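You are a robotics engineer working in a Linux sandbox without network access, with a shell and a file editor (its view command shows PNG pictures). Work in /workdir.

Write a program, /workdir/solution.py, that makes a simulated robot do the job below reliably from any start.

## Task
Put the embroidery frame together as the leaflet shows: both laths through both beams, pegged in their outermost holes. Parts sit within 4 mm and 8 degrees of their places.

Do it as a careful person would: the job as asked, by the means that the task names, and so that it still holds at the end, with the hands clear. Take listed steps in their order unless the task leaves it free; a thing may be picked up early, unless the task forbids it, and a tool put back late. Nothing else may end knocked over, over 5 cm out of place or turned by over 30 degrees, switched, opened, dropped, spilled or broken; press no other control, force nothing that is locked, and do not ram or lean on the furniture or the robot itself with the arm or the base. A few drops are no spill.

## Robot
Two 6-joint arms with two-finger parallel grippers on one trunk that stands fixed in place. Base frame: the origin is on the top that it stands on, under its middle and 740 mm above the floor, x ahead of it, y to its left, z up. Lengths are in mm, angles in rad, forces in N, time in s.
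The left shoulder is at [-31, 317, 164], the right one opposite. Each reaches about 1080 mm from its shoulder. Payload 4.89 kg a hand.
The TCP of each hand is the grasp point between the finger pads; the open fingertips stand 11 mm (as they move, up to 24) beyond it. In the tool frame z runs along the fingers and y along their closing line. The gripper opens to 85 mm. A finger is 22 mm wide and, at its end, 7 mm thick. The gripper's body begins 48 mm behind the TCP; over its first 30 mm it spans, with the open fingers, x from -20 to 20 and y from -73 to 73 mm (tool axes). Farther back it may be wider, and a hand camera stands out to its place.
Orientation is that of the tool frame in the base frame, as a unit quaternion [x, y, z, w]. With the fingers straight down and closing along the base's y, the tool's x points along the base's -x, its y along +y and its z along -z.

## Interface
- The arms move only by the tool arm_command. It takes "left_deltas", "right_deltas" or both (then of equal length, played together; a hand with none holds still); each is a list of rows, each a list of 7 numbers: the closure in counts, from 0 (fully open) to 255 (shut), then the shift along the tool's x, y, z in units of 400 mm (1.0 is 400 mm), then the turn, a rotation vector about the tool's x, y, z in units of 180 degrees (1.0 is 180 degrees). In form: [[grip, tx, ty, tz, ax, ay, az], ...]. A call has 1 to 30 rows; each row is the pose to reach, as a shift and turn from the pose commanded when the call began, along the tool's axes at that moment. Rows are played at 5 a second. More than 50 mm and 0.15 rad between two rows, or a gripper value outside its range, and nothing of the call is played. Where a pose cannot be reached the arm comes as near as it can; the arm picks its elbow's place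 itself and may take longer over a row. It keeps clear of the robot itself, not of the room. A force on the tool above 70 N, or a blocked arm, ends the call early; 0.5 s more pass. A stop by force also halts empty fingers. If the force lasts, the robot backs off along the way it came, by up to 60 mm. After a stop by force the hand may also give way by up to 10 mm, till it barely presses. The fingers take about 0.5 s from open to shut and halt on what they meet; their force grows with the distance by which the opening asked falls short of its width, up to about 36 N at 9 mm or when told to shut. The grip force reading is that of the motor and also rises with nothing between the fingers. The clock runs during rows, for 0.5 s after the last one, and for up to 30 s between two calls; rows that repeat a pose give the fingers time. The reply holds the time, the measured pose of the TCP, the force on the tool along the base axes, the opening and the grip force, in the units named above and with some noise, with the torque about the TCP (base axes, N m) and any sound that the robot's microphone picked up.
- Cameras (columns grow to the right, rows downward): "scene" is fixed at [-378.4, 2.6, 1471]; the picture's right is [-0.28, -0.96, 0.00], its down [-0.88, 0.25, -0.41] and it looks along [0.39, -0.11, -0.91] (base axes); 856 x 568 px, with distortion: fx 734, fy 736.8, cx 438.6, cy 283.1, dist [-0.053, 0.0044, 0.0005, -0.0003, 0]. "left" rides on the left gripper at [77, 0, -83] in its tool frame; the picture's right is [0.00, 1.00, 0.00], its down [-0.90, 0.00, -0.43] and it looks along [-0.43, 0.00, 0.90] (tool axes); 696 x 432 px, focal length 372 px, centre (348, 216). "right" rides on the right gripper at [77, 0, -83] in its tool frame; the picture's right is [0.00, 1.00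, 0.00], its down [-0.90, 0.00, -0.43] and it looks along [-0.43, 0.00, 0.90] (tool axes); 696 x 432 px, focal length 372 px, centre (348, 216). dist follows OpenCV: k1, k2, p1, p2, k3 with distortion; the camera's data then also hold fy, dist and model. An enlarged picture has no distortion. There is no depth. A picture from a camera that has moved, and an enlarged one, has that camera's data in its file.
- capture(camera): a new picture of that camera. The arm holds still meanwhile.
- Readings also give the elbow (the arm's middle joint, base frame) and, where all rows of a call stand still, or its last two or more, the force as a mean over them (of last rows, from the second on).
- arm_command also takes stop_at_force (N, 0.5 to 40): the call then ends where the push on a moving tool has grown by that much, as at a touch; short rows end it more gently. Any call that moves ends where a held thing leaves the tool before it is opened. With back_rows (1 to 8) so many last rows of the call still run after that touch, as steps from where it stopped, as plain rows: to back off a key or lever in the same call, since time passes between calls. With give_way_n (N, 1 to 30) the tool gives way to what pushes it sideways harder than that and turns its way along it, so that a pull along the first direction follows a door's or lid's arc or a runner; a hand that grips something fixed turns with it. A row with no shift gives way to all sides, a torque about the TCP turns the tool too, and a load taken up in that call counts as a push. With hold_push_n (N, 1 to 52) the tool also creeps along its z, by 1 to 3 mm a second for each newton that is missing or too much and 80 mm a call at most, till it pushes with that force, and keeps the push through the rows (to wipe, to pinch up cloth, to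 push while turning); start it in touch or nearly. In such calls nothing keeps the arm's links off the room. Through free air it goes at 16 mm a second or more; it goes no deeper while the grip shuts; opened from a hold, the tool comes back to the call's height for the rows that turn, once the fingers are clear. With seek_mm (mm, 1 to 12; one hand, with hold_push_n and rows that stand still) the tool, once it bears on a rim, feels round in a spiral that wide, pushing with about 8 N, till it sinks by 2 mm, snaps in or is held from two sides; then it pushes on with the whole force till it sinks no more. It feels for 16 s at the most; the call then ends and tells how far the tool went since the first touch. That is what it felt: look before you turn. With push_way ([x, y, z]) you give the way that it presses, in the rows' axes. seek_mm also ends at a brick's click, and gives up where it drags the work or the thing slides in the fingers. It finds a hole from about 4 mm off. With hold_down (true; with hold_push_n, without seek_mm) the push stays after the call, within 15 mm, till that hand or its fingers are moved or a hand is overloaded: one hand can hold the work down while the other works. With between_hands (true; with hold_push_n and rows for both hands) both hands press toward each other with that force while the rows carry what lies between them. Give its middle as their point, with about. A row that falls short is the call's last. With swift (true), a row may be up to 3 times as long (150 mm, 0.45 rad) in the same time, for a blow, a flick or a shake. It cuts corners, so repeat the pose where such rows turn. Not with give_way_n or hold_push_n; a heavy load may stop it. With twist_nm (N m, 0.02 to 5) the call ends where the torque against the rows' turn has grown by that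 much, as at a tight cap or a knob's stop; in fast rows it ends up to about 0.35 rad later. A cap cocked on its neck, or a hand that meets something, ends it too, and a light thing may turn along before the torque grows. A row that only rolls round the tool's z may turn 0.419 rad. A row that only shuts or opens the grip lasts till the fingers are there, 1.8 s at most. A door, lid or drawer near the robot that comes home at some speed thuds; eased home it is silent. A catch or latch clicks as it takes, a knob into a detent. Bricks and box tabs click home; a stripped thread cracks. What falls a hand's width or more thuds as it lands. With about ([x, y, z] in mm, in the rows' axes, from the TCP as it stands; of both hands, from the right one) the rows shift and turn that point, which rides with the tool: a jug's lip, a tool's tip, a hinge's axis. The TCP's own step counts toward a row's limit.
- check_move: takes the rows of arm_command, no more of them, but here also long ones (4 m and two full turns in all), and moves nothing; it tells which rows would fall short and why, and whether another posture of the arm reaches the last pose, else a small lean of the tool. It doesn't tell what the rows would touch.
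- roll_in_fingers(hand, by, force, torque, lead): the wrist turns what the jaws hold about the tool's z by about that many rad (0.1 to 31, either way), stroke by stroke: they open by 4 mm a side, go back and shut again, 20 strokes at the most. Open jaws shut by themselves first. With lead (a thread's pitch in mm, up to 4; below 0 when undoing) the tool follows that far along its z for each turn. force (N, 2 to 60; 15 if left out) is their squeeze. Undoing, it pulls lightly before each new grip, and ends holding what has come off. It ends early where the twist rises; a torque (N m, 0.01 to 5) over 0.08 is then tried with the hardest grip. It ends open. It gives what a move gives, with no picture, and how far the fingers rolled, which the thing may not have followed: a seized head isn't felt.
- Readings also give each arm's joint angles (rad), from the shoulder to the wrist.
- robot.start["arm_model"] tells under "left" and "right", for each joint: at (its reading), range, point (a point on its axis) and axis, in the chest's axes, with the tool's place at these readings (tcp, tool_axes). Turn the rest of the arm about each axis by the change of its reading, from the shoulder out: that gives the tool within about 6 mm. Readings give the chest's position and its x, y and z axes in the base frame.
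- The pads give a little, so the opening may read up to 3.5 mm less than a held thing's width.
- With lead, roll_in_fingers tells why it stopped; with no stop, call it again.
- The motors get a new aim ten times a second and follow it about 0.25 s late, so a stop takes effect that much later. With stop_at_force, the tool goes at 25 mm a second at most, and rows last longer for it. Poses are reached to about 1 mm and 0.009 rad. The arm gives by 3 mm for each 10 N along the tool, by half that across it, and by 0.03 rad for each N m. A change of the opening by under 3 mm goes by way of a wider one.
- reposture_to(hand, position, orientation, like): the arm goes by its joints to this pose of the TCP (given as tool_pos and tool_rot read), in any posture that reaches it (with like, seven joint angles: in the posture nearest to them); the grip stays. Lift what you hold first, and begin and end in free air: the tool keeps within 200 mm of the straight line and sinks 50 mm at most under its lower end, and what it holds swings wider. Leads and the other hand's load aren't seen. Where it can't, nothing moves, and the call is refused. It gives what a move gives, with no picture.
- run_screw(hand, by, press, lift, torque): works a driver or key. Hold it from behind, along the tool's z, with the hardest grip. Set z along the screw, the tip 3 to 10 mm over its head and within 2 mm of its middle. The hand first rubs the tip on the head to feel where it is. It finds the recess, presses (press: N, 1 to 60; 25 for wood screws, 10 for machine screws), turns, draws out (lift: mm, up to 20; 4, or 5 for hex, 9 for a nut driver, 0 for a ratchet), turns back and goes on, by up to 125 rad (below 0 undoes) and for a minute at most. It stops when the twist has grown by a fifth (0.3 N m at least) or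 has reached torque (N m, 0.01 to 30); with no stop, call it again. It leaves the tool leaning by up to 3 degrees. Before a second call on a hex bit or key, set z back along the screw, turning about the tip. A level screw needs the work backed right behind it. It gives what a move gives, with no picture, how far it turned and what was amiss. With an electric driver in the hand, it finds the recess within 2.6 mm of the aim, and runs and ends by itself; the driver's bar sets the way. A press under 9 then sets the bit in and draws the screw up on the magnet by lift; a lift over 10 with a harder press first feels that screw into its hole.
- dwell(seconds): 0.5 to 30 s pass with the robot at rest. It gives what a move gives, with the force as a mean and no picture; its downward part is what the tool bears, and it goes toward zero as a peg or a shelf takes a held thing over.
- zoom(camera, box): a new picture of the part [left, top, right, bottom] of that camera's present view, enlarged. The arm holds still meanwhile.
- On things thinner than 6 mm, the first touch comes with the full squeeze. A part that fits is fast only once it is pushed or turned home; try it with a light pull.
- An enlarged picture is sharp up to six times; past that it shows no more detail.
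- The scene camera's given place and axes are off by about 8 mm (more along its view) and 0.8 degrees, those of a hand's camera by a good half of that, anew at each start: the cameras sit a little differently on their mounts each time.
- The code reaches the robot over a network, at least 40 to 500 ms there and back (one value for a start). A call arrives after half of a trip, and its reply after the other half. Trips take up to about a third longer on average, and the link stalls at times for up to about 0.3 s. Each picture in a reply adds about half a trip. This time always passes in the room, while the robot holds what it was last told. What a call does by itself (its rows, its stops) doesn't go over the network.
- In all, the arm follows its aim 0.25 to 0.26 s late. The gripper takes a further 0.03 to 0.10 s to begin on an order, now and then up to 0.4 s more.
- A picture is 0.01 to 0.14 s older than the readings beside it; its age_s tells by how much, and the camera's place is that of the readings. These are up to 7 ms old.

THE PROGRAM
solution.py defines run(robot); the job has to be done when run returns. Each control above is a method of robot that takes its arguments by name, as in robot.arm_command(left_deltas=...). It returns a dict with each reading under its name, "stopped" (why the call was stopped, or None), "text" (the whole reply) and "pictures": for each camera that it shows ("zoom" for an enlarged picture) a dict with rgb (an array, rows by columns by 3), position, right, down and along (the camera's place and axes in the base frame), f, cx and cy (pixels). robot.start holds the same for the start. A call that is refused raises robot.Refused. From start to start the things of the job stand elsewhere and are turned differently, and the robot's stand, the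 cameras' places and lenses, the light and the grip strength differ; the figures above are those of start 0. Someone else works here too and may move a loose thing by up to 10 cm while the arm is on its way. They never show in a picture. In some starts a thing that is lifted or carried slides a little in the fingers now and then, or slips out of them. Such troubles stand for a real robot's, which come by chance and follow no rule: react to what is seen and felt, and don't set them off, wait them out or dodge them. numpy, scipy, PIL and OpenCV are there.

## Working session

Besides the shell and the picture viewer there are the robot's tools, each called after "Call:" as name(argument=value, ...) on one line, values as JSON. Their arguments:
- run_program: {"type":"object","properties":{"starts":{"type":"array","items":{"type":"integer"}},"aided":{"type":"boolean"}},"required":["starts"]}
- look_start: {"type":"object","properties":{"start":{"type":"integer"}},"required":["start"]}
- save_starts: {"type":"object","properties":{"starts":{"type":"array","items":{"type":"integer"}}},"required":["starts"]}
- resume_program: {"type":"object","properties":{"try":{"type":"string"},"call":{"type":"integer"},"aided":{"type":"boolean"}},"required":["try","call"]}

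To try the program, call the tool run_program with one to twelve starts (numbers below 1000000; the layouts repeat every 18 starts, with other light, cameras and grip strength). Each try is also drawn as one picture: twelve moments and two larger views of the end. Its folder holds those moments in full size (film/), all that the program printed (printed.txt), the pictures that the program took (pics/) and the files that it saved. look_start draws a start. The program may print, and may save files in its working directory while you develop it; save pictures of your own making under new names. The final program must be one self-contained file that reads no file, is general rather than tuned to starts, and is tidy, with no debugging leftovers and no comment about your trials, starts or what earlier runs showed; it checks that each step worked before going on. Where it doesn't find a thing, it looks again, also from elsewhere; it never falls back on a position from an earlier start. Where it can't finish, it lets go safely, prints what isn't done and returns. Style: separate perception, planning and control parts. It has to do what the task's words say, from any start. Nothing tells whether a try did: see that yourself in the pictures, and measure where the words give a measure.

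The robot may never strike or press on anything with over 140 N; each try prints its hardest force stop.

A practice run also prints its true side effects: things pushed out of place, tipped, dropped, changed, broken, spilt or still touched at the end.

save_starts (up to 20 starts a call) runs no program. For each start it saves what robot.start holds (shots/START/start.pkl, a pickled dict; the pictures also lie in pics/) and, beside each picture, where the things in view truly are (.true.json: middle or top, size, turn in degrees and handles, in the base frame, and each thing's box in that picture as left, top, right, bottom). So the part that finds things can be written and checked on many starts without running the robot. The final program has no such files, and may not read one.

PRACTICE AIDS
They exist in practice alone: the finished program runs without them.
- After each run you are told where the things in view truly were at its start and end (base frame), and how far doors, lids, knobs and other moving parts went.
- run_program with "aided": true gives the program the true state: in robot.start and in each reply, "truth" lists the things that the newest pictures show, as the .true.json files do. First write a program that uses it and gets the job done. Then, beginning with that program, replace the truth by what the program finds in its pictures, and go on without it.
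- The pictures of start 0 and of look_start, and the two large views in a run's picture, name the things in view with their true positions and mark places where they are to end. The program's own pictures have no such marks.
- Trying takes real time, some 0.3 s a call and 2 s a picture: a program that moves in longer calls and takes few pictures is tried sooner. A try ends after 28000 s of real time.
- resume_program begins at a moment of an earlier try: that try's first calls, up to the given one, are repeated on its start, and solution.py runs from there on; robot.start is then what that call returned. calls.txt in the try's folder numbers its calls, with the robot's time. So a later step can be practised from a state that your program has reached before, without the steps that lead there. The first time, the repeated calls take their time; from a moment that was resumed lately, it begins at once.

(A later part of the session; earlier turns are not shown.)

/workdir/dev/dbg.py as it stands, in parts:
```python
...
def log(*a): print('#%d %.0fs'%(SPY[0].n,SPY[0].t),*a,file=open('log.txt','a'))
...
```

Call:
run_program(starts=[198,199,200,201,202,203,204,205,206,207,208,209], aided=true)

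```text
start 198: the program ran to its end; ended at 1240 s after 774 calls; force stops 0; side effects: none; picture: runs/054_start198/film.png
truly, at the start (base frame, mm): frame beam middle [139.0, 130.0, 13.0], turned -72.0 degrees; frame beam middle [66.0, 289.0, 13.0], turned -81.0 degrees; frame lath middle [108.0, -160.0, 24.0], turned -90.0 degrees; frame lath middle [108.0, -212.0, 24.0], turned -90.0 degrees; brass peg middle [33.0, -270.0, 32.0], turned 90.0 degrees; brass peg middle [83.0, -270.0, 32.0], turned 90.0 degrees; brass peg middle [133.0, -270.0, 32.0], turned 90.0 degrees; brass peg middle [183.0, -270.0, 32.0], turned 90.0 degrees; frame leaflet middle [403.0, -11.0, 133.0], turned -83.0 degrees; yellow t-shirt middle [322.0, -444.0, 9.0], its own corners (two of the hem, then the upper outer ends) [[388.0, -323.0, 2.0], [381.0, -324.0, 16.0], [459.0, -425.0, 9.0], [468.0, -435.0, 10.0]], the middle of its top edge [226.0, -347.0, 23.0], 32% lying open
truly, at the end (base frame, mm): frame beam middle [132.0, 109.0, 13.0], turned -91.0 degrees; frame beam middle [134.0, 289.0, 13.0], turned -91.0 degrees; frame lath middle [38.0, 200.0, 13.0], turned 180.0 degrees; frame lath middle [228.0, 197.0, 13.0], turned 180.0 degrees; brass peg middle [38.0, 110.0, 24.0], turned -30.0 degrees; brass peg middle [228.0, 107.0, 24.0], turned -91.0 degrees; brass peg middle [39.0, 290.0, 24.0], turned -30.0 degrees; brass peg middle [229.0, 288.0, 24.0], turned -90.0 degrees; frame leaflet middle [403.0, -11.0, 133.0], turned -83.0 degrees; pink scarf middle [345.0, 508.0, 18.0], its own corners [[384.0, 483.0, 1.0], [445.0, 590.0, 1.0], [250.0, 601.0, 1.0], [215.0, 441.0, 1.0]], 37% lying open
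The frame is put together.

start 199: the program ran to its end; ended at 1125 s after 641 calls; force stops 0; side effects: none; picture: runs/054_start199/film.png
truly, at the start (base frame, mm): frame beam middle [82.0, 149.0, 13.0], turned -111.0 degrees; frame beam middle [127.0, 298.0, 13.0], turned -89.0 degrees; frame lath middle [108.0, -160.0, 24.0], turned -90.0 degrees; frame lath middle [108.0, -212.0, 24.0], turned -90.0 degrees; brass peg middle [83.0, -270.0, 32.0], turned 90.0 degrees; brass peg middle [133.0, -270.0, 32.0], turned 90.0 degrees; brass peg middle [183.0, -270.0, 32.0], turned 90.0 degrees; frame leaflet middle [410.0, 156.0, 133.0], turned -98.0 degrees; yellow t-shirt middle [322.0, -444.0, 9.0], its own corners (two of the hem, then the upper outer ends) [[388.0, -323.0, 2.0], [381.0, -324.0, 16.0], [459.0, -425.0, 9.0], [468.0, -435.0, 10.0]], the middle of its top edge [226.0, -347.0, 23.0], 32% lying open
truly, at the end (base frame, mm): frame beam middle [136.0, 109.0, 13.0], turned -90.0 degrees; frame beam middle [137.0, 289.0, 13.0], turned -90.0 degrees; frame lath middle [41.0, 199.0, 13.0], turned 180.0 degrees; frame lath middle [232.0, 198.0, 13.0], turned 180.0 degrees; brass peg middle [42.0, 109.0, 24.0], turned -30.0 degrees; brass peg middle [232.0, 108.0, 24.0], turned -90.0 degrees; brass peg middle [42.0, 290.0, 24.0], turned -43.0 degrees; brass peg middle [231.0, 288.0, 24.0], turned -90.0 degrees; frame leaflet middle [410.0, 156.0, 133.0], turned -98.0 degrees; pink scarf middle [345.0, 508.0, 18.0], its own corners [[384.0, 483.0, 1.0], [445.0, 590.0, 1.0], [250.0, 601.0, 1.0], [215.0, 441.0, 1.0]], 37% lying open
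Trouble: the right hand has no way to take the part
Trouble: the right hand has no way to take the part
Trouble: the right hand has no way to take the part
Trouble: the right hand has no way to take the part
The frame is put together.

start 200: the program ran to its end; ended at 472 s after 339 calls; force stops 0; side effects: none; picture: runs/054_start200/film.png
truly, at the start (base frame, mm): frame beam middle [114.0, 121.0, 13.0], turned -80.0 degrees; frame beam middle [145.0, 292.0, 13.0], turned -74.0 degrees; frame lath middle [137.0, -162.0, 24.0], turned -91.0 degrees; frame lath middle [137.0, -214.0, 24.0], turned -91.0 degrees; brass peg middle [61.0, -271.0, 32.0], turned 89.0 degrees; brass peg middle [161.0, -272.0, 32.0], turned 89.0 degrees; brass peg middle [211.0, -273.0, 32.0], turned 89.0 degrees; frame leaflet middle [459.0, 84.0, 133.0], turned -85.0 degrees; yellow t-shirt middle [322.0, -444.0, 9.0], its own corners (two of the hem, then the upper outer ends) [[388.0, -323.0, 2.0], [381.0, -324.0, 16.0], [459.0, -425.0, 9.0], [468.0, -435.0, 10.0]], the middle of its top edge [226.0, -347.0, 23.0], 32% lying open
truly, at the end (base frame, mm): frame beam middle [135.0, 208.0, 13.0], turned -90.0 degrees; frame beam middle [137.0, 290.0, 13.0], turned -90.0 degrees; frame lath middle [40.0, 168.0, 12.0], turned 179.0 degrees; frame lath middle [229.0, 194.0, 13.0], turned 179.0 degrees; brass peg middle [61.0, -271.0, 32.0], turned 89.0 degrees; brass peg middle [161.0, -272.0, 32.0], turned 89.0 degrees; brass peg middle [211.0, -273.0, 32.0], turned 89.0 degrees; frame leaflet middle [459.0, 84.0, 133.0], turned -85.0 degrees; pink scarf middle [345.0, 508.0, 18.0], its own corners [[384.0, 483.0, 1.0], [445.0, 590.0, 1.0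], [250.0, 601.0, 1.0], [215.0, 441.0, 1.0]], 37% lying open
Trouble: the right hand has no way to take the part
Trouble: the right hand has no way to take the part
Trouble: the right hand has no way to take the part
Trouble: the right hand has no way to take the part
Trouble: the right hand has no way to take the part
Trouble: the right hand has no way to take the part
Not done: drawing the beams apart, peg 1, peg 2, peg 3, peg 4, the last check

start 201: the program ran to its end; ended at 440 s after 344 calls; force stops 0; side effects: none; picture: runs/054_start201/film.png
truly, at the start (base frame, mm): frame beam middle [96.0, 140.0, 13.0], turned -68.0 degrees; frame beam middle [62.0, 275.0, 13.0], turned -72.0 degrees; frame lath middle [109.0, -160.0, 24.0], turned -91.0 degrees; frame lath middle [108.0, -212.0, 24.0], turned -91.0 degrees; brass peg middle [33.0, -269.0, 32.0], turned 89.0 degrees; brass peg middle [83.0, -269.0, 32.0], turned 89.0 degrees; brass peg middle [133.0, -270.0, 32.0], turned 89.0 degrees; brass peg middle [183.0, -271.0, 32.0], turned 89.0 degrees; frame leaflet middle [429.0, 2.0, 133.0], turned -87.0 degrees; yellow t-shirt middle [322.0, -444.0, 9.0], its own corners (two of the hem, then the upper outer ends) [[388.0, -323.0, 2.0], [381.0, -324.0, 16.0], [459.0, -425.0, 9.0], [468.0, -435.0, 10.0]], the middle of its top edge [226.0, -347.0, 23.0], 32% lying open
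truly, at the end (base frame, mm): frame beam middle [135.0, 208.0, 13.0], turned -91.0 degrees; frame beam middle [137.0, 292.0, 13.0], turned -91.0 degrees; frame lath middle [39.0, 171.0, 12.0], turned 179.0 degrees; frame lath middle [230.0, 195.0, 13.0], turned 179.0 degrees; brass peg middle [33.0, -269.0, 32.0], turned 89.0 degrees; brass peg middle [83.0, -269.0, 32.0], turned 89.0 degrees; brass peg middle [133.0, -270.0, 32.0], turned 89.0 degrees; brass peg middle [183.0, -271.0, 32.0], turned 89.0 degrees; frame leaflet middle [429.0, 2.0, 133.0], turned -87.0 degrees; pink scarf middle [345.0, 508.0, 18.0], its own corners [[384.0, 483.0, 1.0], [445.0, 590.0, 1.0], [250.0, 601.0, 1.0], [215.0, 441.0, 1.0]], 37% lying open
Trouble: the right hand did not come down to its place
Trouble: the right hand has no way to take the part
Trouble: the right hand has no way to take the part
Trouble: the right hand has no way to take the part
Trouble: the right hand has no way to take the part
Trouble: the right hand has no way to take the part
Not done: drawing the beams apart, peg 1, peg 2, peg 3, peg 4, the last check

start 202: the program ran to its end; ended at 879 s after 497 calls; force stops 0; side effects: none; picture: runs/054_start202/film.png
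truly, at the start (base frame, mm): frame beam middle [101.0, 155.0, 13.0], turned -89.0 degrees; frame beam middle [127.0, 297.0, 13.0], turned -92.0 degrees; frame lath middle [106.0, -161.0, 24.0], turned -90.0 degrees; frame lath middle [106.0, -213.0, 24.0], turned -90.0 degrees; brass peg middle [30.0, -271.0, 32.0], turned 90.0 degrees; brass peg middle [80.0, -271.0, 32.0], turned 90.0 degrees; brass peg middle [130.0, -271.0, 32.0], turned 90.0 degrees; brass peg middle [180.0, -271.0, 32.0], turned 90.0 degrees; frame leaflet middle [443.0, 65.0, 133.0], turned -72.0 degrees; yellow t-shirt middle [322.0, -444.0, 9.0], its own corners (two of the hem, then the upper outer ends) [[388.0, -323.0, 2.0], [381.0, -324.0, 16.0], [459.0, -425.0, 9.0], [468.0, -435.0, 10.0]], the middle of its top edge [226.0, -347.0, 23.0], 32% lying open
truly, at the end (base frame, mm): frame beam middle [140.0, 112.0, 13.0], turned -90.0 degrees; frame beam middle [141.0, 292.0, 13.0], turned -90.0 degrees; frame lath middle [45.0, 202.0, 13.0], turned 180.0 degrees; frame lath middle [236.0, 201.0, 13.0], turned 180.0 degrees; brass peg middle [44.0, 112.0, 24.0], turned -30.0 degrees; brass peg middle [235.0, 112.0, 24.0], turned -90.0 degrees; brass peg middle [47.0, 292.0, 24.0], turned -30.0 degrees; brass peg middle [236.0, 291.0, 24.0], turned -90.0 degrees; frame leaflet middle [443.0, 65.0, 133.0], turned -72.0 degrees; pink scarf middle [345.0, 508.0, 18.0], its own corners [[384.0, 483.0, 1.0], [445.0, 590.0, 1.0], [250.0, 601.0, 1.0], [215.0, 441.0, 1.0]], 37% lying open
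The frame is put together.

start 203: the program ran to its end; ended at 1060 s after 625 calls; force stops 0; side effects: none; picture: runs/054_start203/film.png
truly, at the start (base frame, mm): frame beam middle [94.0, 142.0, 13.0], turned -100.0 degrees; frame beam middle [100.0, 294.0, 13.0], turned -85.0 degrees; frame lath middle [106.0, -155.0, 24.0], turned -92.0 degrees; frame lath middle [104.0, -207.0, 24.0], turned -92.0 degrees; brass peg middle [27.0, -262.0, 32.0], turned 88.0 degrees; brass peg middle [77.0, -264.0, 32.0], turned 88.0 degrees; brass peg middle [127.0, -266.0, 32.0], turned 88.0 degrees; brass peg middle [177.0, -268.0, 32.0], turned 88.0 degrees; frame leaflet middle [416.0, 44.0, 133.0], turned -79.0 degrees; yellow t-shirt middle [322.0, -444.0, 9.0], its own corners (two of the hem, then the upper outer ends) [[388.0, -323.0, 2.0], [381.0, -324.0, 16.0], [459.0, -425.0, 9.0], [468.0, -435.0, 10.0]], the middle of its top edge [226.0, -347.0, 23.0], 32% lying open
truly, at the end (base frame, mm): frame beam middle [142.0, 113.0, 13.0], turned -90.0 degrees; frame beam middle [139.0, 293.0, 13.0], turned -89.0 degrees; frame lath middle [45.0, 202.0, 13.0], turned -179.0 degrees; frame lath middle [236.0, 204.0, 13.0], turned -179.0 degrees; brass peg middle [47.0, 113.0, 24.0], turned -32.0 degrees; brass peg middle [237.0, 113.0, 24.0], turned -92.0 degrees; brass peg middle [44.0, 292.0, 24.0], turned -45.0 degrees; brass peg middle [234.0, 294.0, 24.0], turned -105.0 degrees; frame leaflet middle [416.0, 44.0, 133.0], turned -79.0 degrees; pink scarf middle [345.0, 508.0, 18.0], its own corners [[384.0, 483.0, 1.0], [445.0, 590.0, 1.0], [250.0, 601.0, 1.0], [215.0, 441.0, 1.0]], 37% lying open
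The frame is put together.

start 204: the program ran to its end; ended at 1099 s after 813 calls; force stops 0; side effects: none; picture: runs/054_start204/film.png
truly, at the start (base frame, mm): frame beam middle [81.0, 140.0, 13.0], turned -74.0 degrees; frame beam middle [101.0, 277.0, 13.0], turned -74.0 degrees; frame lath middle [126.0, -161.0, 24.0], turned -93.0 degrees; frame lath middle [123.0, -213.0, 24.0], turned -93.0 degrees; brass peg middle [46.0, -267.0, 32.0], turned 87.0 degrees; brass peg middle [96.0, -269.0, 32.0], turned 87.0 degrees; brass peg middle [145.0, -272.0, 32.0], turned 87.0 degrees; brass peg middle [195.0, -274.0, 32.0], turned 87.0 degrees; frame leaflet middle [479.0, 122.0, 133.0], turned -103.0 degrees; yellow t-shirt middle [322.0, -444.0, 9.0], its own corners (two of the hem, then the upper outer ends) [[388.0, -323.0, 2.0], [381.0, -324.0, 16.0], [459.0, -425.0, 9.0], [468.0, -435.0, 10.0]], the middle of its top edge [226.0, -347.0, 23.0], 32% lying open; lath board middle [123.0, -216.0, 17.0], turned -93.0 degrees
truly, at the end (base frame, mm): frame beam middle [136.0, 210.0, 13.0], turned -90.0 degrees; frame beam middle [136.0, 290.0, 13.0], turned -90.0 degrees; frame lath middle [41.0, 163.0, 12.0], turned 180.0 degrees; frame lath middle [231.0, 173.0, 12.0], turned 180.0 degrees; brass peg middle [46.0, -267.0, 32.0], turned 87.0 degrees; frame leaflet middle [479.0, 122.0, 133.0], turned -103.0 degrees; pink scarf middle [345.0, 508.0, 18.0], its own corners [[384.0, 483.0, 1.0], [445.0, 590.0, 1.0], [250.0, 601.0, 1.0], [215.0, 441.0, 1.0]], 37% lying open
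Trouble: the beams do not come apart to the outermost holes
Trouble: the right hand has no way to take the part
Trouble: the right hand has no way to take the part
Trouble: the right hand has no way to take the part
Trouble: the right hand has no way to take the part
Trouble: the right hand has no way to take the part
Not done: drawing the beams apart, peg 1, peg 2, peg 3, peg 4, the last check

start 205: the program ran to its end; ended at 1101 s after 727 calls; force stops 0; side effects: none; picture: runs/054_start205/film.png
truly, at the start (base frame, mm): frame beam middle [124.0, 145.0, 13.0], turned -95.0 degrees; frame beam middle [92.0, 297.0, 13.0], turned -87.0 degrees; frame lath middle [132.0, -162.0, 24.0], turned -91.0 degrees; frame lath middle [131.0, -214.0, 24.0], turned -91.0 degrees; brass peg middle [56.0, -271.0, 32.0], turned 89.0 degrees; brass peg middle [106.0, -272.0, 32.0], turned 89.0 degrees; brass peg middle [156.0, -272.0, 32.0], turned 89.0 degrees; brass peg middle [206.0, -273.0, 32.0], turned 89.0 degrees; frame leaflet middle [389.0, -23.0, 133.0], turned -90.0 degrees
truly, at the end (base frame, mm): frame beam middle [141.0, 138.0, 13.0], turned -88.0 degrees; frame beam middle [135.0, 318.0, 13.0], turned -88.0 degrees; frame lath middle [43.0, 226.0, 13.0], turned -178.0 degrees; frame lath middle [233.0, 232.0, 13.0], turned -178.0 degrees; brass peg middle [86.0, 161.0, 8.0], turned 94.0 degrees; pink scarf middle [345.0, 508.0, 18.0], its own corners [[384.0, 483.0, 1.0], [445.0, 590.0, 1.0], [250.0, 601.0, 1.0], [215.0, 441.0, 1.0]], 37% lying open
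Trouble: the right fingers are 0 mm apart, not 32 mm
Trouble: the right arm does not reach [ 46. 312.  89.]
Trouble: the right arm does not reach [ 42. 314.  99.]
Trouble: the right arm does not reach [ 42. 314.  99.]
Trouble: the right arm does not reach [ 42. 314.  99.]
Trouble: the right arm does not reach [ 42. 314.  99.]
Not done: peg 2, peg 3, peg 4, the last check

start 206: the program ran to its end; ended at 1214 s after 801 calls; force stops 0; side effects: none; picture: runs/054_start206/film.png
truly, at the start (base frame, mm): frame beam middle [158.0, 124.0, 13.0], turned -66.0 degrees; frame beam middle [143.0, 268.0, 13.0], turned -83.0 degrees; frame lath middle [108.0, -160.0, 24.0], turned -90.0 degrees; frame lath middle [108.0, -212.0, 24.0], turned -90.0 degrees; brass peg middle [33.0, -270.0, 32.0], turned 90.0 degrees; brass peg middle [83.0, -270.0, 32.0], turned 90.0 degrees; brass peg middle [133.0, -270.0, 32.0], turned 90.0 degrees; frame leaflet middle [470.0, 152.0, 133.0], turned -96.0 degrees; yellow t-shirt middle [322.0, -444.0, 9.0], its own corners (two of the hem, then the upper outer ends) [[388.0, -323.0, 2.0], [381.0, -324.0, 16.0], [459.0, -425.0, 9.0], [468.0, -435.0, 10.0]], the middle of its top edge [226.0, -347.0, 23.0], 32% lying open
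truly, at the end (base frame, mm): frame beam middle [137.0, 113.0, 13.0], turned -90.0 degrees; frame beam middle [138.0, 293.0, 13.0], turned -90.0 degrees; frame lath middle [43.0, 204.0, 13.0], turned 180.0 degrees; frame lath middle [233.0, 202.0, 13.0], turned 180.0 degrees; brass peg middle [42.0, 114.0, 24.0], turned -30.0 degrees; brass peg middle [232.0, 112.0, 24.0], turned -61.0 degrees; brass peg middle [44.0, 293.0, 24.0], turned -30.0 degrees; brass peg middle [233.0, 292.0, 24.0], turned -91.0 degrees; frame leaflet middle [470.0, 152.0, 133.0], turned -96.0 degrees; pink scarf middle [345.0, 508.0, 18.0], its own corners [[384.0, 483.0, 1.0], [445.0, 590.0, 1.0], [250.0, 601.0, 1.0], [215.0, 441.0, 1.0]], 37% lying open
Trouble: the right hand did not come down to its place
Trouble: the right hand met something on its way down
Trouble: the right hand did not come down to its place
Trouble: the right hand did not come down to its place
The frame is put together.

start 207: the program ran to its end; ended at 992 s after 579 calls; force stops 0; side effects: none; picture: runs/054_start207/film.png
truly, at the start (base frame, mm): frame beam middle [99.0, 138.0, 13.0], turned -95.0 degrees; frame beam middle [93.0, 261.0, 13.0], turned -63.0 degrees; frame lath middle [108.0, -161.0, 24.0], turned -92.0 degrees; frame lath middle [106.0, -213.0, 24.0], turned -92.0 degrees; brass peg middle [29.0, -268.0, 32.0], turned 88.0 degrees; brass peg middle [79.0, -270.0, 32.0], turned 88.0 degrees; brass peg middle [129.0, -271.0, 32.0], turned 88.0 degrees; brass peg middle [179.0, -273.0, 32.0], turned 88.0 degrees; frame leaflet middle [408.0, 32.0, 133.0], turned -90.0 degrees; yellow t-shirt middle [322.0, -444.0, 9.0], its own corners (two of the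 hem, then the upper outer ends) [[388.0, -323.0, 2.0], [381.0, -325.0, 16.0], [459.0, -425.0, 9.0], [468.0, -435.0, 10.0]], the middle of its top edge [226.0, -347.0, 23.0], 32% lying open; lath board middle [106.0, -216.0, 17.0], turned -92.0 degrees
truly, at the end (base frame, mm): frame beam middle [141.0, 114.0, 13.0], turned -90.0 degrees; frame beam middle [140.0, 294.0, 13.0], turned -90.0 degrees; frame lath middle [46.0, 204.0, 13.0], turned -180.0 degrees; frame lath middle [236.0, 204.0, 13.0], turned -180.0 degrees; brass peg middle [46.0, 114.0, 24.0], turned -32.0 degrees; brass peg middle [236.0, 114.0, 24.0], turned -92.0 degrees; brass peg middle [46.0, 293.0, 24.0], turned -33.0 degrees; brass peg middle [235.0, 295.0, 24.0], turned -93.0 degrees; frame leaflet middle [408.0, 32.0, 133.0], turned -90.0 degrees; pink scarf middle [345.0, 508.0, 18.0], its own corners [[384.0, 483.0, 1.0], [445.0, 590.0, 1.0], [250.0, 601.0, 1.0], [216.0, 441.0, 1.0]], 37% lying open
The frame is put together.

start 208: the program ran to its end; ended at 1010 s after 656 calls; force stops 0; side effects: none; picture: runs/054_start208/film.png
truly, at the start (base frame, mm): frame beam middle [114.0, 134.0, 13.0], turned -86.0 degrees; frame beam middle [135.0, 301.0, 13.0], turned -88.0 degrees; frame lath middle [108.0, -160.0, 24.0], turned -90.0 degrees; frame lath middle [108.0, -212.0, 24.0], turned -90.0 degrees; brass peg middle [33.0, -270.0, 32.0], turned 90.0 degrees; brass peg middle [83.0, -270.0, 32.0], turned 90.0 degrees; brass peg middle [133.0, -270.0, 32.0], turned 90.0 degrees; frame leaflet middle [408.0, 105.0, 133.0], turned -89.0 degrees; yellow t-shirt middle [322.0, -444.0, 9.0], its own corners (two of the hem, then the upper outer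 ends) [[388.0, -323.0, 2.0], [381.0, -324.0, 16.0], [459.0, -425.0, 9.0], [468.0, -435.0, 10.0]], the middle of its top edge [226.0, -347.0, 23.0], 32% lying open; lath board middle [108.0, -215.0, 17.0], turned -90.0 degrees
truly, at the end (base frame, mm): frame beam middle [141.0, 113.0, 13.0], turned -90.0 degrees; frame beam middle [139.0, 293.0, 13.0], turned -89.0 degrees; frame lath middle [45.0, 203.0, 13.0], turned -180.0 degrees; frame lath middle [235.0, 203.0, 13.0], turned -180.0 degrees; brass peg middle [46.0, 113.0, 24.0], turned -30.0 degrees; brass peg middle [236.0, 113.0, 24.0], turned -90.0 degrees; brass peg middle [44.0, 292.0, 24.0], turned -30.0 degrees; brass peg middle [234.0, 294.0, 24.0], turned -90.0 degrees; frame leaflet middle [408.0, 105.0, 133.0], turned -89.0 degrees; pink scarf middle [345.0, 508.0, 18.0], its own corners [[384.0, 483.0, 1.0], [445.0, 590.0, 1.0], [250.0, 601.0, 1.0], [215.0, 441.0, 1.0]], 37% lying open
The frame is put together.

start 209: the program ran to its end; ended at 1310 s after 725 calls; force stops 0; side effects: none; picture: runs/054_start209/film.png
truly, at the start (base frame, mm): frame beam middle [93.0, 120.0, 13.0], turned -81.0 degrees; frame beam middle [89.0, 283.0, 13.0], turned -67.0 degrees; frame lath middle [108.0, -160.0, 24.0], turned -90.0 degrees; frame lath middle [108.0, -212.0, 24.0], turned -90.0 degrees; brass peg middle [33.0, -270.0, 32.0], turned 90.0 degrees; brass peg middle [133.0, -270.0, 32.0], turned 90.0 degrees; brass peg middle [183.0, -270.0, 32.0], turned 90.0 degrees; frame leaflet middle [394.0, 62.0, 133.0], turned -98.0 degrees; yellow t-shirt middle [322.0, -444.0, 9.0], its own corners (two of the hem, then the upper outer ends) [[388.0, -323.0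, 2.0], [381.0, -324.0, 16.0], [459.0, -425.0, 9.0], [468.0, -435.0, 10.0]], the middle of its top edge [226.0, -347.0, 23.0], 32% lying open
truly, at the end (base frame, mm): frame beam middle [138.0, 110.0, 13.0], turned -90.0 degrees; frame beam middle [137.0, 291.0, 13.0], turned -90.0 degrees; frame lath middle [43.0, 201.0, 13.0], turned -180.0 degrees; frame lath middle [233.0, 201.0, 13.0], turned -180.0 degrees; brass peg middle [33.0, -270.0, 32.0], turned 90.0 degrees; brass peg middle [133.0, -270.0, 32.0], turned 90.0 degrees; brass peg middle [199.0, -29.0, 8.0], turned 64.0 degrees; frame leaflet middle [402.0, 63.0, 133.0], turned -96.0 degrees; lath board middle [108.0, -215.0, 17.0], turned -90.0 degrees; yellow t-shirt middle [322.0, -444.0, 9.0], its own corners (two of the hem, then the upper outer ends) [[388.0, -323.0, 2.0], [381.0, -324.0, 16.0], [459.0, -425.0, 9.0], [468.0, -435.0, 10.0]], the middle of its top edge [226.0, -347.0, 23.0], 32% lying open
Trouble: stopped in row 21 (right hand): the held thing left the tool; the commanded pose is now the measured one
Trouble: stopped in row 9 (right hand): the held thing left the tool; the commanded pose is now the measured one
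Trouble: stopped in row 8 (right hand): the held thing left the tool; the commanded pose is now the measured one
Trouble: stopped in row 22 (right hand): the held thing left the tool; the commanded pose is now the measured one
Trouble: stopped in row 1 (right hand): the held thing left the tool; the commanded pose is now the measured one
Trouble: stopped in row 30 (right hand): the held thing left the tool; the commanded pose is now the measured one
Not done: peg 1, peg 2, peg 3, peg 4, the last check
```

```bash
cd /workdir; cat > dev/l.sh <<'E'
#!/bin/sh
# RUN FROM COUNT WIDTH : compact log
sed 's/ z26.0//g; s/ t[01]>/>/g; s/(right hand): the force on the tool changed by as much as//; s/array//g; s/<[0-9]* -2[67][0-9] 3[12] y[-0-9]*> *//g; s/\([0-9]\.[0-9]\)[0-9]*/\1/g; s/  */ /g' /workdir/runs/$1/log.txt | awk -v a=${2:-0} '{n=substr($1,2)+0; if(n>=a) print}' | head -${3:-60} | cut -c1-${4:-200}
E
chmod +x dev/l.sh; for r in 200 201; do echo == $r; n=$(grep -m1 "MARK 5" runs/054_start$r/log.txt | cut -d' ' -f1 | tr -d '#'); dev/l.sh 054_start$r $n 26; done
```

```text
== 200
#146 281s MARK 5
#148 284s frame (136.5 232.1 0.2d) (136.3 264.1 0.2d) rel [ 0.0 -32.0] [78.0 75.0] <137 232 13 y-90> <137 264 13 y-90> <43 166 12 y-179> <232 169 12 y-180>
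#152 294s STOP right [136.2 264.4 49.8 | 0.1 0.0 0.1] for [136.0 265.9 45.8 | 0.3 -0.0 -0.1] 7 [-1.5 0. -0.2]
#153 297s dragged [-0.8 -6.2 14.9] [137.0 289.7 50.0 | 0.1 -0.1 0.1]
#156 303s OFF right [0.3 2.7 -6.6 | -0.1 -0.0 0.1]
#158 304s frame (137.9 232.7 0.2d) (137.2 289.7 4.1d) rel [ -3.4 -56.9] [50.8 64.4 ] <138 233 13 y-90> <138 290 13 y-86> <45 174 12 y-179> <234 174 12 y-179>
#168 314s held (138.2 289.8 4.2d) (137.2 289.7 4.1d)
#174 323s frame (137.7 232.5 0.2d) (135.5 289.8 0.1d) rel [ 2.0 -57.2] [57.1 57.5] <139 233 13 y-90> <136 290 13 y-90> <46 174 12 y-178> <235 174 12 y-178>
#181 335s grip [235.0 157.1 30.3 | -88.2 30.0 0.0]
#184 339s stroke 76.6 [-0.3 -0.6 -1.3]
#189 348s frame (137.1 234.2 1.2d) (135.8 292.7 1.5d) rel [ -0.2 -58.4] [71.4 57.1] <138 235 13 y-89> <137 293 13 y-89> <45 175 12 y-178> <233 194 12 y-179>
#200 360s held (136.8 293.4 1.6d) (135.8 292.7 1.5d)
#207 369s frame (137.1 234.5 1.2d) (136.2 289.5 0.0d) rel [ 0.7 -54.9] [77.4 58.1] <138 235 13 y-89> <137 290 13 y-90> <45 175 12 y-178> <233 194 12 y-179>
#215 382s grip [45.6 144.3 30.4 | -87.6 28.0 0.0]
#218 386s stroke 77.1 [ 0.8 1.1 -0.4]
#223 394s frame (137.9 234.9 1.0d) (135.8 289.9 0.0d) rel [ 2.0 -54.9] [77.1 76.4] <139 235 13 y-89> <137 290 13 y-90> <45 194 12 y-178> <234 194 12 y-179>
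#230 403s held (138.8 235.9 1.0d) (137.9 234.9 1.0d)
#238 415s frame (134.8 208.0 0.0d) (135.7 289.9 0.0d) rel [ -0.9 -81.9] [48.2 51.1] <135 208 13 y-90> <137 290 13 y-90> <41 168 12 y180> <229 165 12 y179>
#243 425s grip [228.2 123.3 30.3 | -90.9 30.0 0.0]
#246 429s stroke 76.7 [ 0.9 -0.2 -1.3]
#251 438s frame (134.3 208.3 0.1d) (136.0 290.0 0.1d) rel [ -1.8 -81.7] [76.6 51.2] <135 208 13 y-90> <137 290 13 y-90> <40 168 12 y179> <229 194 13 y179>
#263 438s TROUBLE <135 208 13 y-90> <137 290 13 y-90> <40 168 12 y179> <229 194 13 y179> 
#266 444s frame (134.5 208.3 0.1d) (136.2 289.9 0.0d) rel [ -1.8 -81.6] [76.7 51.2] <135 208 13 y-90> <137 290 13 y-90> <40 168 12 y179> <229 194 13 y179>
#278 444s TROUBLE <135 208 13 y-90> <137 290 13 y-90> <40 168 12 y179> <229 194 13 y179> 
#281 450s frame (134.3 208.4 0.1d) (136.1 290.0 0.1d) rel [ -1.9 -81.5] [76.8 51.3] <135 208 13 y-90> <137 290 13 y-90> <40 168 12 y179> <229 194 13 y179>
#293 450s TROUBLE <135 208 13 y-90> <137 290 13 y-90> <40 168 12 y179> <229 194 13 y179> 
== 201
#161 270s MARK 5
#163 272s frame (137.6 233.9 0.2d) (137.3 265.8 0.2d) rel [ 0.1 -31.9] [77.5 76.6] <138 234 13 y-90> <137 266 13 y-90> <44 169 12 y-179> <233 171 12 y-180>
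#168 282s STOP right [136.3 266.6 49.9 | 0.3 0.2 -0.2] for [136.6 266.2 44.5 | 0.1 0.2 -0.2] 6 [ 0.1 -0.5 0. ]
#169 286s dragged [ 0.3 -3.4 14.2] [137.4 292.4 49.7 | 0.2 -0.0 -0.3]
#172 292s OFF right [-3.3 0.9 -7.4 | 0.0 -0.1 -0.1]
#174 292s frame (137.4 233.8 0.3d) (138.5 291.3 -0.5d) rel [ -0.5 -57.5] [64.7 63.5] <138 234 13 y-90> <139 292 13 y-91> <42 183 12 y179> <232 182 12 y179>
#183 304s grip [41.7 136.5 30.4 | -90.3 28.0 0.0]
#186 307s stroke 74.2 [ 0.4 0.5 -0.5]
#191 316s frame (136.8 234.2 0.1d) (137.7 291.9 -0.6d) rel [ -0.2 -57.6] [64.5 73.9] <137 234 13 y-90> <138 292 13 y-91> <41 194 12 y179> <231 182 12 y179>
#200 329s grip [231.1 165.9 30.3 | -90.7 30.0 0.0]
#203 332s stroke 76.5 [ 0.9 -0.1 -1.2]
#208 340s frame (136.0 234.1 0.1d) (137.1 291.7 -0.6d) rel [ -0.5 -57.6] [77.3 73.9] <136 235 13 y-90> <137 292 13 y-91> <40 194 12 y179> <230 195 12 y179>
#217 351s STOP right [39.9 147.5 34.2 | -90.2 27.9 -0.0] for [39.5 150.0 23.4 | -90.8 28.1 0.0] [-0.5 -0.4 -0.1]
#217 351s TROUBLE <136 235 13 y-90> <137 292 13 y-91> <40 194 12 y179> <230 195 12 y179> 
#221 358s frame (135.8 234.5 0.1d) (137.0 292.1 -0.6d) rel [ -0.5 -57.6 ] [77.3 73.8] <136 235 13 y-90> <137 292 13 y-91> <40 194 12 y179> <230 195 12 y179>
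#234 370s grip [40.1 187.0 28.1 | 89.6 0.0 0.0]
#237 372s stroke 76.7 [-0.2 -0.9 0.6]
#242 380s frame (135.3 234.3 0.0d) (136.6 291.9 -0.7d) rel [ -0.5 -57.6] [77.2 76.3] <135 235 13 y-90> <137 292 13 y-91> <39 197 12 y179> <230 195 12 y179>
#249 389s held (135.6 235.6 0.1d) (135.3 234.3 0.0d)
#257 400s frame (135.3 208.2 -0.6d) (136.7 292.2 -0.7d) rel [ -0.3 -83.9] [49.6 51.0] <135 208 13 y-91> <137 292 13 y-91> <39 171 12 y179> <229 168 12 y179>
#263 410s grip [228.4 123.8 30.3 | -91.0 30.0 0.0]
#266 414s stroke 77.3 [ 0.6 -0.2 -0.5]
#271 422s frame (135.1 208.0 -0.5d) (136.5 292.0 -0.7d) rel [ -0.2 -84.0] [77.1 51.0] <135 208 13 y-91> <137 292 13 y-91> <39 171 12 y179> <230 195 13 y179>
#283 422s TROUBLE <135 208 13 y-91> <137 292 13 y-91> <39 171 12 y179> <230 195 13 y179> 
#286 426s frame (134.8 208.1 -0.6d) (136.2 292.1 -0.7d) rel [ -0.2 -83.9] [77.2 50.9] <135 208 13 y-91> <137 292 13 y-91> <39 171 12 y179> <230 195 13 y179>
#298 426s TROUBLE <135 208 13 y-91> <137 292 13 y-91> <39 171 12 y179> <230 195 13 y179> 
```

```bash
cd /workdir && for r in 204; do echo == $r; n=$(grep -m1 "MARK 5" runs/054_start$r/log.txt | cut -d' ' -f1 | tr -d '#'); dev/l.sh 054_start$r $n 34; done; grep -n "TROUBLE" runs/054_start{199,205,206,209}/log.txt | cut -c1-60
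```

```text
== 204
#169 272s MARK 5
#171 274s frame (138.4 233.8 0.2d) (138.2 265.8 0.2d) rel [ 0.1 -31.9] [77.9 76.7] <138 234 13 y-90> <138 266 13 y-90> <45 169 12 y-179> <235 171 12 y-179>
#175 283s STOP right [139.0 265.8 50.0 | 0.3 -0.4 0.1] for [138.1 265.9 42.9 | 0.0 -0.2 0.0] 5 [ 0.4 -0.6 0.7]
#176 287s dragged [ 1.1 -7.2 15.9] [139.1 290.8 49.9 | 0.0 -0.2 0.2]
#180 292s frame (138.5 233.7 0.2d) (138.5 290.7 2.7d) rel [ -2.6 -56.9] [50.8 58.2 ] <138 234 13 y-90> <138 291 13 y-87> <45 171 12 y-179> <235 173 12 y-179>
#184 296s OFF right [-0.4 2.8 -6.2 | 0.2 0.1 0.0]
#189 301s held (139.2 289.6 2.9d) (138.5 290.7 2.7d)
#197 311s frame (139.0 233.5 0.2d) (137.2 289.3 0.1d) rel [ 1.7 -55.8] [55.9 55.1] <138 234 13 y-90> <137 290 13 y-90> <46 171 12 y-178> <236 173 12 y-178>
#204 321s grip [47.8 142.1 30.4 | -87.2 28.0 0.0]
#207 325s stroke 77.8 [ 0.2 -0.4 -1.2]
#212 332s frame (138.9 255.3 0.0d) (137.1 290.5 0.6d) rel [ 1.4 -35.1] [71.9 77.6] <139 255 13 y-90> <137 291 13 y-89> <46 194 12 y-178> <235 190 12 y-178>
#219 343s grip [235.3 194.3 30.3 | -88.4 30.0 0.0]
#222 346s stroke 76.7 [ 0.3 -0.1 -0.4]
#227 354s frame (138.4 255.7 0.2d) (137.2 290.9 0.8d) rel [ 0.7 -35.2] [76.1 77.4] <138 256 13 y-90> <137 291 13 y-89> <46 194 12 y-178> <235 195 12 y-178>
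#231 363s STOP right [135.9 289.5 49.7 | 0.8 -0.1 0.1] for [135.9 290.1 42.9 | 0.8 0.1 -0.1] 6 [1.3 0.1 0.6]
#232 366s STOP right [135.8 301.3 49.9 | 0.9 -0.1 0.2] for [135.6 312.8 49.7 | 0.8 0.1 -0.1] [ 1.1 -6.1 13.2]
#232 366s dragged [ 1.1 -6.1 13.2] [135.8 301.3 49.9 | 0.9 -0.1 0.2]
#235 371s OFF right [-0.6 -0.9 -6.2 | 0.0 -0.2 -0.1]
#237 372s frame (138.3 255.8 0.2d) (137.1 302.8 -0.2d) rel [ 1.4 -47. ] [69.1 71.4] <138 256 13 y-90> <137 303 13 y-90> <44 202 12 y-179> <235 198 12 y-179>
#243 382s grip [235.1 192.3 30.3 | -88.6 30.0 0.0]
#246 385s stroke 77.0 [ 0.5 0. -0.3]
#251 393s frame (138.5 255.8 0.2d) (137.4 302.9 -0.2d) rel [ 1.3 -47.1] [76.6 71.3] <138 256 13 y-90> <137 303 13 y-90> <44 202 12 y-179> <235 206 12 y-179>
#262 402s grip [44.0 205.7 28.1 | 91.3 0.0 0.0]
#265 405s stroke 76.7 [-0.3 1.1 0.1]
#270 413s frame (138.6 255.9 0.2d) (137.6 303.5 -0.4d) rel [ 1.3 -47.5] [76.5 75.9] <138 256 13 y-90> <137 303 13 y-90> <44 207 12 y-179> <235 206 12 y-179>
#275 423s STOP right [139.3 303.2 49.9 | -0.4 0.0 -0.2] for [139.0 302.7 43.9 | -0.5 -0.2 -0.3] 6 [-0.3 -0.2 1.3]
#276 425s STOP right [139.3 304.3 49.8 | -0.4 -0.1 -0.2] for [139.1 313.1 49.9 | -0.5 -0.2 -0.3] [ 0.1 -6.1 13.4]
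#276 425s dragged [ 0.1 -6.1 13.4] [139.3 304.3 49.8 | -0.4 -0.1 -0.2]
#279 430s OFF right [-0.8 0.2 -6.4 | -0.4 0.0 0.3]
#281 432s frame (138.4 255.8 0.2d) (137.4 304.7 -0.4d) rel [ 1.4 -48.9] [75.1 74.6] <138 256 13 y-90> <137 305 13 y-90> <44 207 12 y-179> <235 206 12 y-179>
#285 440s STOP right [138.7 304.5 49.8 | -0.5 0.0 -0.2] for [138.2 303.6 42.8 | -0.7 -0.2 0.1] 6 [1. 1.2 0.4]
#286 441s STOP right [138.8 304.4 49.8 | -0.4 0.0 -0.4] for [138.3 312.6 49.7 | -0.7 -0.2 0.1] [-2.3 -1.7 14.3]
#286 441s dragged [-2.3 -1.7 14.3] [138.8 304.4 49.8 | -0.4 0.0 -0.4]
#289 447s OFF right [0.0 0.6 -6.9 | 0.2 -0.0 -0.4]
runs/054_start199/log.txt:103:#483 833s TROUBLE <139 109 13 
runs/054_start199/log.txt:107:#494 852s TROUBLE <139 109 13 
runs/054_start199/log.txt:111:#505 870s TROUBLE <139 109 13 
runs/054_start199/log.txt:115:#516 888s TROUBLE <139 109 13 
runs/054_start205/log.txt:7:#30 54s TROUBLE <118 207 13 y-95
runs/054_start205/log.txt:127:#686 1021s TROUBLE <141 138 13
runs/054_start205/log.txt:133:#697 1039s TROUBLE <141 138 13
runs/054_start205/log.txt:139:#707 1057s TROUBLE <141 138 13
runs/054_start205/log.txt:144:#716 1077s TROUBLE <141 138 13
runs/054_start205/log.txt:149:#725 1095s TROUBLE <141 138 13
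runs/054_start206/log.txt:67:#353 535s TROUBLE <136 194 13 y
runs/054_start206/log.txt:70:#362 551s TROUBLE <136 194 13 y
runs/054_start206/log.txt:73:#372 567s TROUBLE <136 194 13 y
runs/054_start206/log.txt:76:#382 583s TROUBLE <136 194 13 y
runs/054_start209/log.txt:94:#466 776s TROUBLE <138 110 13 y
runs/054_start209/log.txt:114:#544 940s TROUBLE <138 110 13 
runs/054_start209/log.txt:128:#599 1048s TROUBLE <138 110 13
runs/054_start209/log.txt:136:#627 1108s TROUBLE <138 110 13
runs/054_start209/log.txt:149:#680 1217s TROUBLE <138 110 13
runs/054_start209/log.txt:161:#723 1306s TROUBLE <138 110 13
```

```bash
cd /workdir && dev/l.sh 054_start199 440 32; echo; dev/l.sh 054_start206 335 22; cat runs/054_start199/marks.txt | cut -c1-12; sed -n '480,486p' runs/054_start199/calls.txt | cut -c1-400
```

```text
#444 753s frame (138.8 109.1 0.6d) (136.5 289.6 0.2d) rel [ 1.5 -180.5] [82.6 81.3] <139 109 13 y-89> <137 290 13 y-90> <43 198 13 y-179> <233 200 13 y-179>
#444 753s MARK 6
#446 757s pegs [([ 33.0, -270.0]), ([ 82.0, -270.3]), ([ 132.9, -270.2]), ([ 182.5, -270.1])] [] 
#448 762s beams (138.9 109.0 0.6d) (136.5 289.3 0.2d) rel [ -0.4 180.3] <139 109 13 y-89> <137 290 13 y-90>
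#450 766s depth 82.9 (233.4 199.7 -89.1d z16.0) <43 198 13 y-179> <233 200 13 y-179>
#460 794s hole [231.5 289.7] [231.5 289.7] tip [232.0 267.1 41.5 ] <232 267 63 y-90>
#466 804s STOP right [231.5 282.6 55.2 | -89.9 30.0 -0.1] for [231.6 282.8 50.6 | -89.8 30.1 0.1] 7 [ 0.3 -1.1 0.5]
#466 804s in [ 0.1 -0.4 -0.1] [ 0.3 -1.1 0.5]
#471 815s STOP right [231.6 287.5 70.9 | -89.9 30.0 -0.1] for [231.4 287.3 65.1 | -90.0 30.0 -0.0] 8 [-0.6 0. 0.5]
#471 815s proud -0.2 [-0.6 0. 0.5] <231 289 23 y-90>
#472 816s MARK 7
#475 824s pegs [([ 33.0, -270.3 ]), ([ 82.1, -270.7]), ([ 133.0, -270.5])] [([ 182.8, -270.4])] <231 289 24 y-90>
#477 829s beams (138.8 109.4 0.6d) (136.6 289.2 0.0d) rel [ -0.2 179.8] <139 109 13 y-89> <137 289 13 y-90>
#479 833s depth 81.6 (43.2 197.8 -89.2d z16.0) <43 198 13 y-179> <233 199 13 y-179>
#483 833s TROUBLE <139 109 13 y-89> <137 289 13 y-90> <43 198 13 y-179> <233 199 13 y-179> <231 289 24 y-90>
#486 843s pegs [([ 32.9, -270.2]), ([ 81.9, -270.6]), ([ 132.9, -270.4])] [([ 182.7, -270.3])] <231 289 24 y-90>
#488 847s beams (138.9 109.2 0.6d) (136.6 289.3 0.0d) rel [ -0.2 180.0] <139 109 13 y-89> <137 289 13 y-90>
#490 852s depth 81.4 (43.3 197.7 -89.2d z16.0) <43 198 13 y-179> <233 199 13 y-179>
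#494 852s TROUBLE <139 109 13 y-89> <137 289 13 y-90> <43 198 13 y-179> <233 199 13 y-179> <231 289 24 y-90>
#497 861s pegs [([ 33.1, -270.2]), ([ 82.3, -270.5]), ([ 133.0, -270.4])] [([ 182.9, -270.3])] <231 289 24 y-90>
#499 865s beams (138.8 109.1 0.6d) (136.5 289.1 0.0d) rel [ -0.3 180.0] <139 109 13 y-89> <137 289 13 y-90>
#501 870s depth 81.5 (43.2 197.6 -89.1d z16.0) <43 198 13 y-179> <233 199 13 y-179>
#505 870s TROUBLE <139 109 13 y-89> <137 289 13 y-90> <43 198 13 y-179> <233 199 13 y-179> <231 289 24 y-90>
#508 879s pegs [([ 33.0, -270.1]), ([ 82.1, -270.5]), ([ 132.9, -270.4])] [([ 182.7, -270.3])] <231 289 24 y-90>
#510 883s beams (138.8 109.3 0.6d) (136.5 289.3 0.0d) rel [ -0.3 180. ] <139 109 13 y-89> <137 289 13 y-90>
#512 888s depth 81.4 (43.2 197.7 -89.2d z16.0) <43 198 13 y-179> <233 199 13 y-179>
#516 888s TROUBLE <139 109 13 y-89> <137 289 13 y-90> <43 198 13 y-179> <233 199 13 y-179> <231 289 24 y-90>
#519 897s pegs [([ 33.0, -270.3]), ([ 82.1, -270.6]), ([ 132.9, -270.5])] [([ 182.7, -270.5])] <231 289 24 y-90>
#521 902s beams (139.1 109.3 0.6d) (136.8 289.2 0.0d) rel [ -0.3 179.9] <139 109 13 y-89> <137 289 13 y-90>
#523 906s depth 81.5 (43.0 197.7 -89.1d z16.0) <43 198 13 y-179> <233 199 13 y-179>
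#531 915s grip [43.0 200.9 28.1 | -89.1 0.0 0.0]
#534 919s stroke 83.2 [0.2 0.4 0.1]

#340 515s grip [230.3 112.2 30.3 | -90.7 30.0 0.0]
#343 519s stroke 76.1 [-0.6 0. 0.5]
#348 527s frame (136.1 194.1 0.0d) (137.4 290.3 -0.0d) rel [ -1.1 -96.1] [75.8 53.0] <136 194 13 y-90> <137 290 13 y-90> <41 170 12 y179> <231 193 13 y179>
#353 535s STOP right [38.9 115.7 36.1 | -90.3 27.9 0.1] for [41.8 114.2 23.4 | -90.4 28.0 -0.1] [0.3 0. 0.3]
#353 535s TROUBLE <136 194 13 y-90> <137 290 13 y-90> <41 170 12 y179> <231 193 13 y179> 
#357 542s frame (136.2 194.1 0.0d) (137.4 290.3 -0.0d) rel [ -1.1 -96.2] [75.6 52.9] <136 194 13 y-90> <137 290 13 y-90> <41 170 12 y179> <231 193 13 y179>
#362 551s STOP right [38.6 115.4 37.0 | -90.5 27.6 0.1] for [38.1 115.1 27.2 | -90.3 27.7 0.0] [ 1. -0.2 -0.5]
#362 551s TROUBLE <136 194 13 y-90> <137 290 13 y-90> <41 170 12 y179> <231 193 13 y179> 
#366 558s frame (136.1 194.0 0.0d) (137.3 290.2 -0.1d) rel [ -0.9 -96.2] [75.8 52.8] <136 194 13 y-90> <137 290 13 y-90> <41 170 12 y179> <231 193 13 y179>
#372 567s STOP right [39.8 113.9 35.9 | -90.2 27.6 -0.1] for [39.4 114.2 25.2 | -90.6 27.9 -0.0] [-0.3 -0.4 0. ]
#372 567s TROUBLE <136 194 13 y-90> <137 290 13 y-90> <41 170 12 y179> <231 193 13 y179> 
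#376 574s frame (136.0 193.9 -0.0d) (137.3 290.2 -0.0d) rel [ -1.1 -96.2] [75.6 53. ] <136 194 13 y-90> <137 290 13 y-90> <41 170 12 y179> <231 193 13 y179>
#382 583s STOP right [39.6 115.4 33.6 | -90.3 27.8 0.0] for [38.2 113.7 23.1 | -90.4 28.2 -0.1] [0.2 0.4 0.5]
#382 583s TROUBLE <136 194 13 y-90> <137 290 13 y-90> <41 170 12 y179> <231 193 13 y179> 
#386 590s frame (136.4 194.3 0.0d) (137.8 290.4 -0.0d) rel [ -1.3 -96.1] [75.7 53.1] <136 194 13 y-90> <137 290 13 y-90> <41 170 12 y179> <231 193 13 y179>
#399 603s grip [40.1 92.6 30.0 | -90.4 14.0 0.0]
#402 607s stroke 76.6 [ 1. -0.6 -1.5]
#407 615s frame (135.7 195.6 -0.7d) (136.8 290.2 -0.0d) rel [ -1.0 -94.5] [76.0 76.6] <136 195 13 y-91> <137 290 13 y-90> <41 194 13 y179> <231 193 13 y179>
#414 623s held (136.4 196.8 -0.6d) (135.7 195.6 -0.7d)
#423 635s frame (136.4 169.1 0.0d) (137.1 290.4 -0.0d) rel [ -0.6 -121.2] [50.5 48.4] <136 169 13 y-90> <137 290 13 y-90> <41 165 13 y180> <231 168 13 y180>
#432 646s grip [41.2 218.5 28.1 | 89.5 0.0 0.0]
#435 650s stroke 76.3 [ 0.7 0.2 -0.9]
(0, 0, {'lef
(3, 1, {'lef
(17, 2, {'le
(102, 3, {'l
(149, 4, {'l
(157, 5, {'l
(444, 6, {'l
(472, 7, {'l
(557, 8, {'l
(597, 9, {'l
(633, 10, {'
480 834.0 s check_move
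481 834.3 s check_move
482 834.6 s check_move
483 834.9 s check_move
484 836.2 s arm_command
485 842.6 s arm_command
486 842.9 s capture
```

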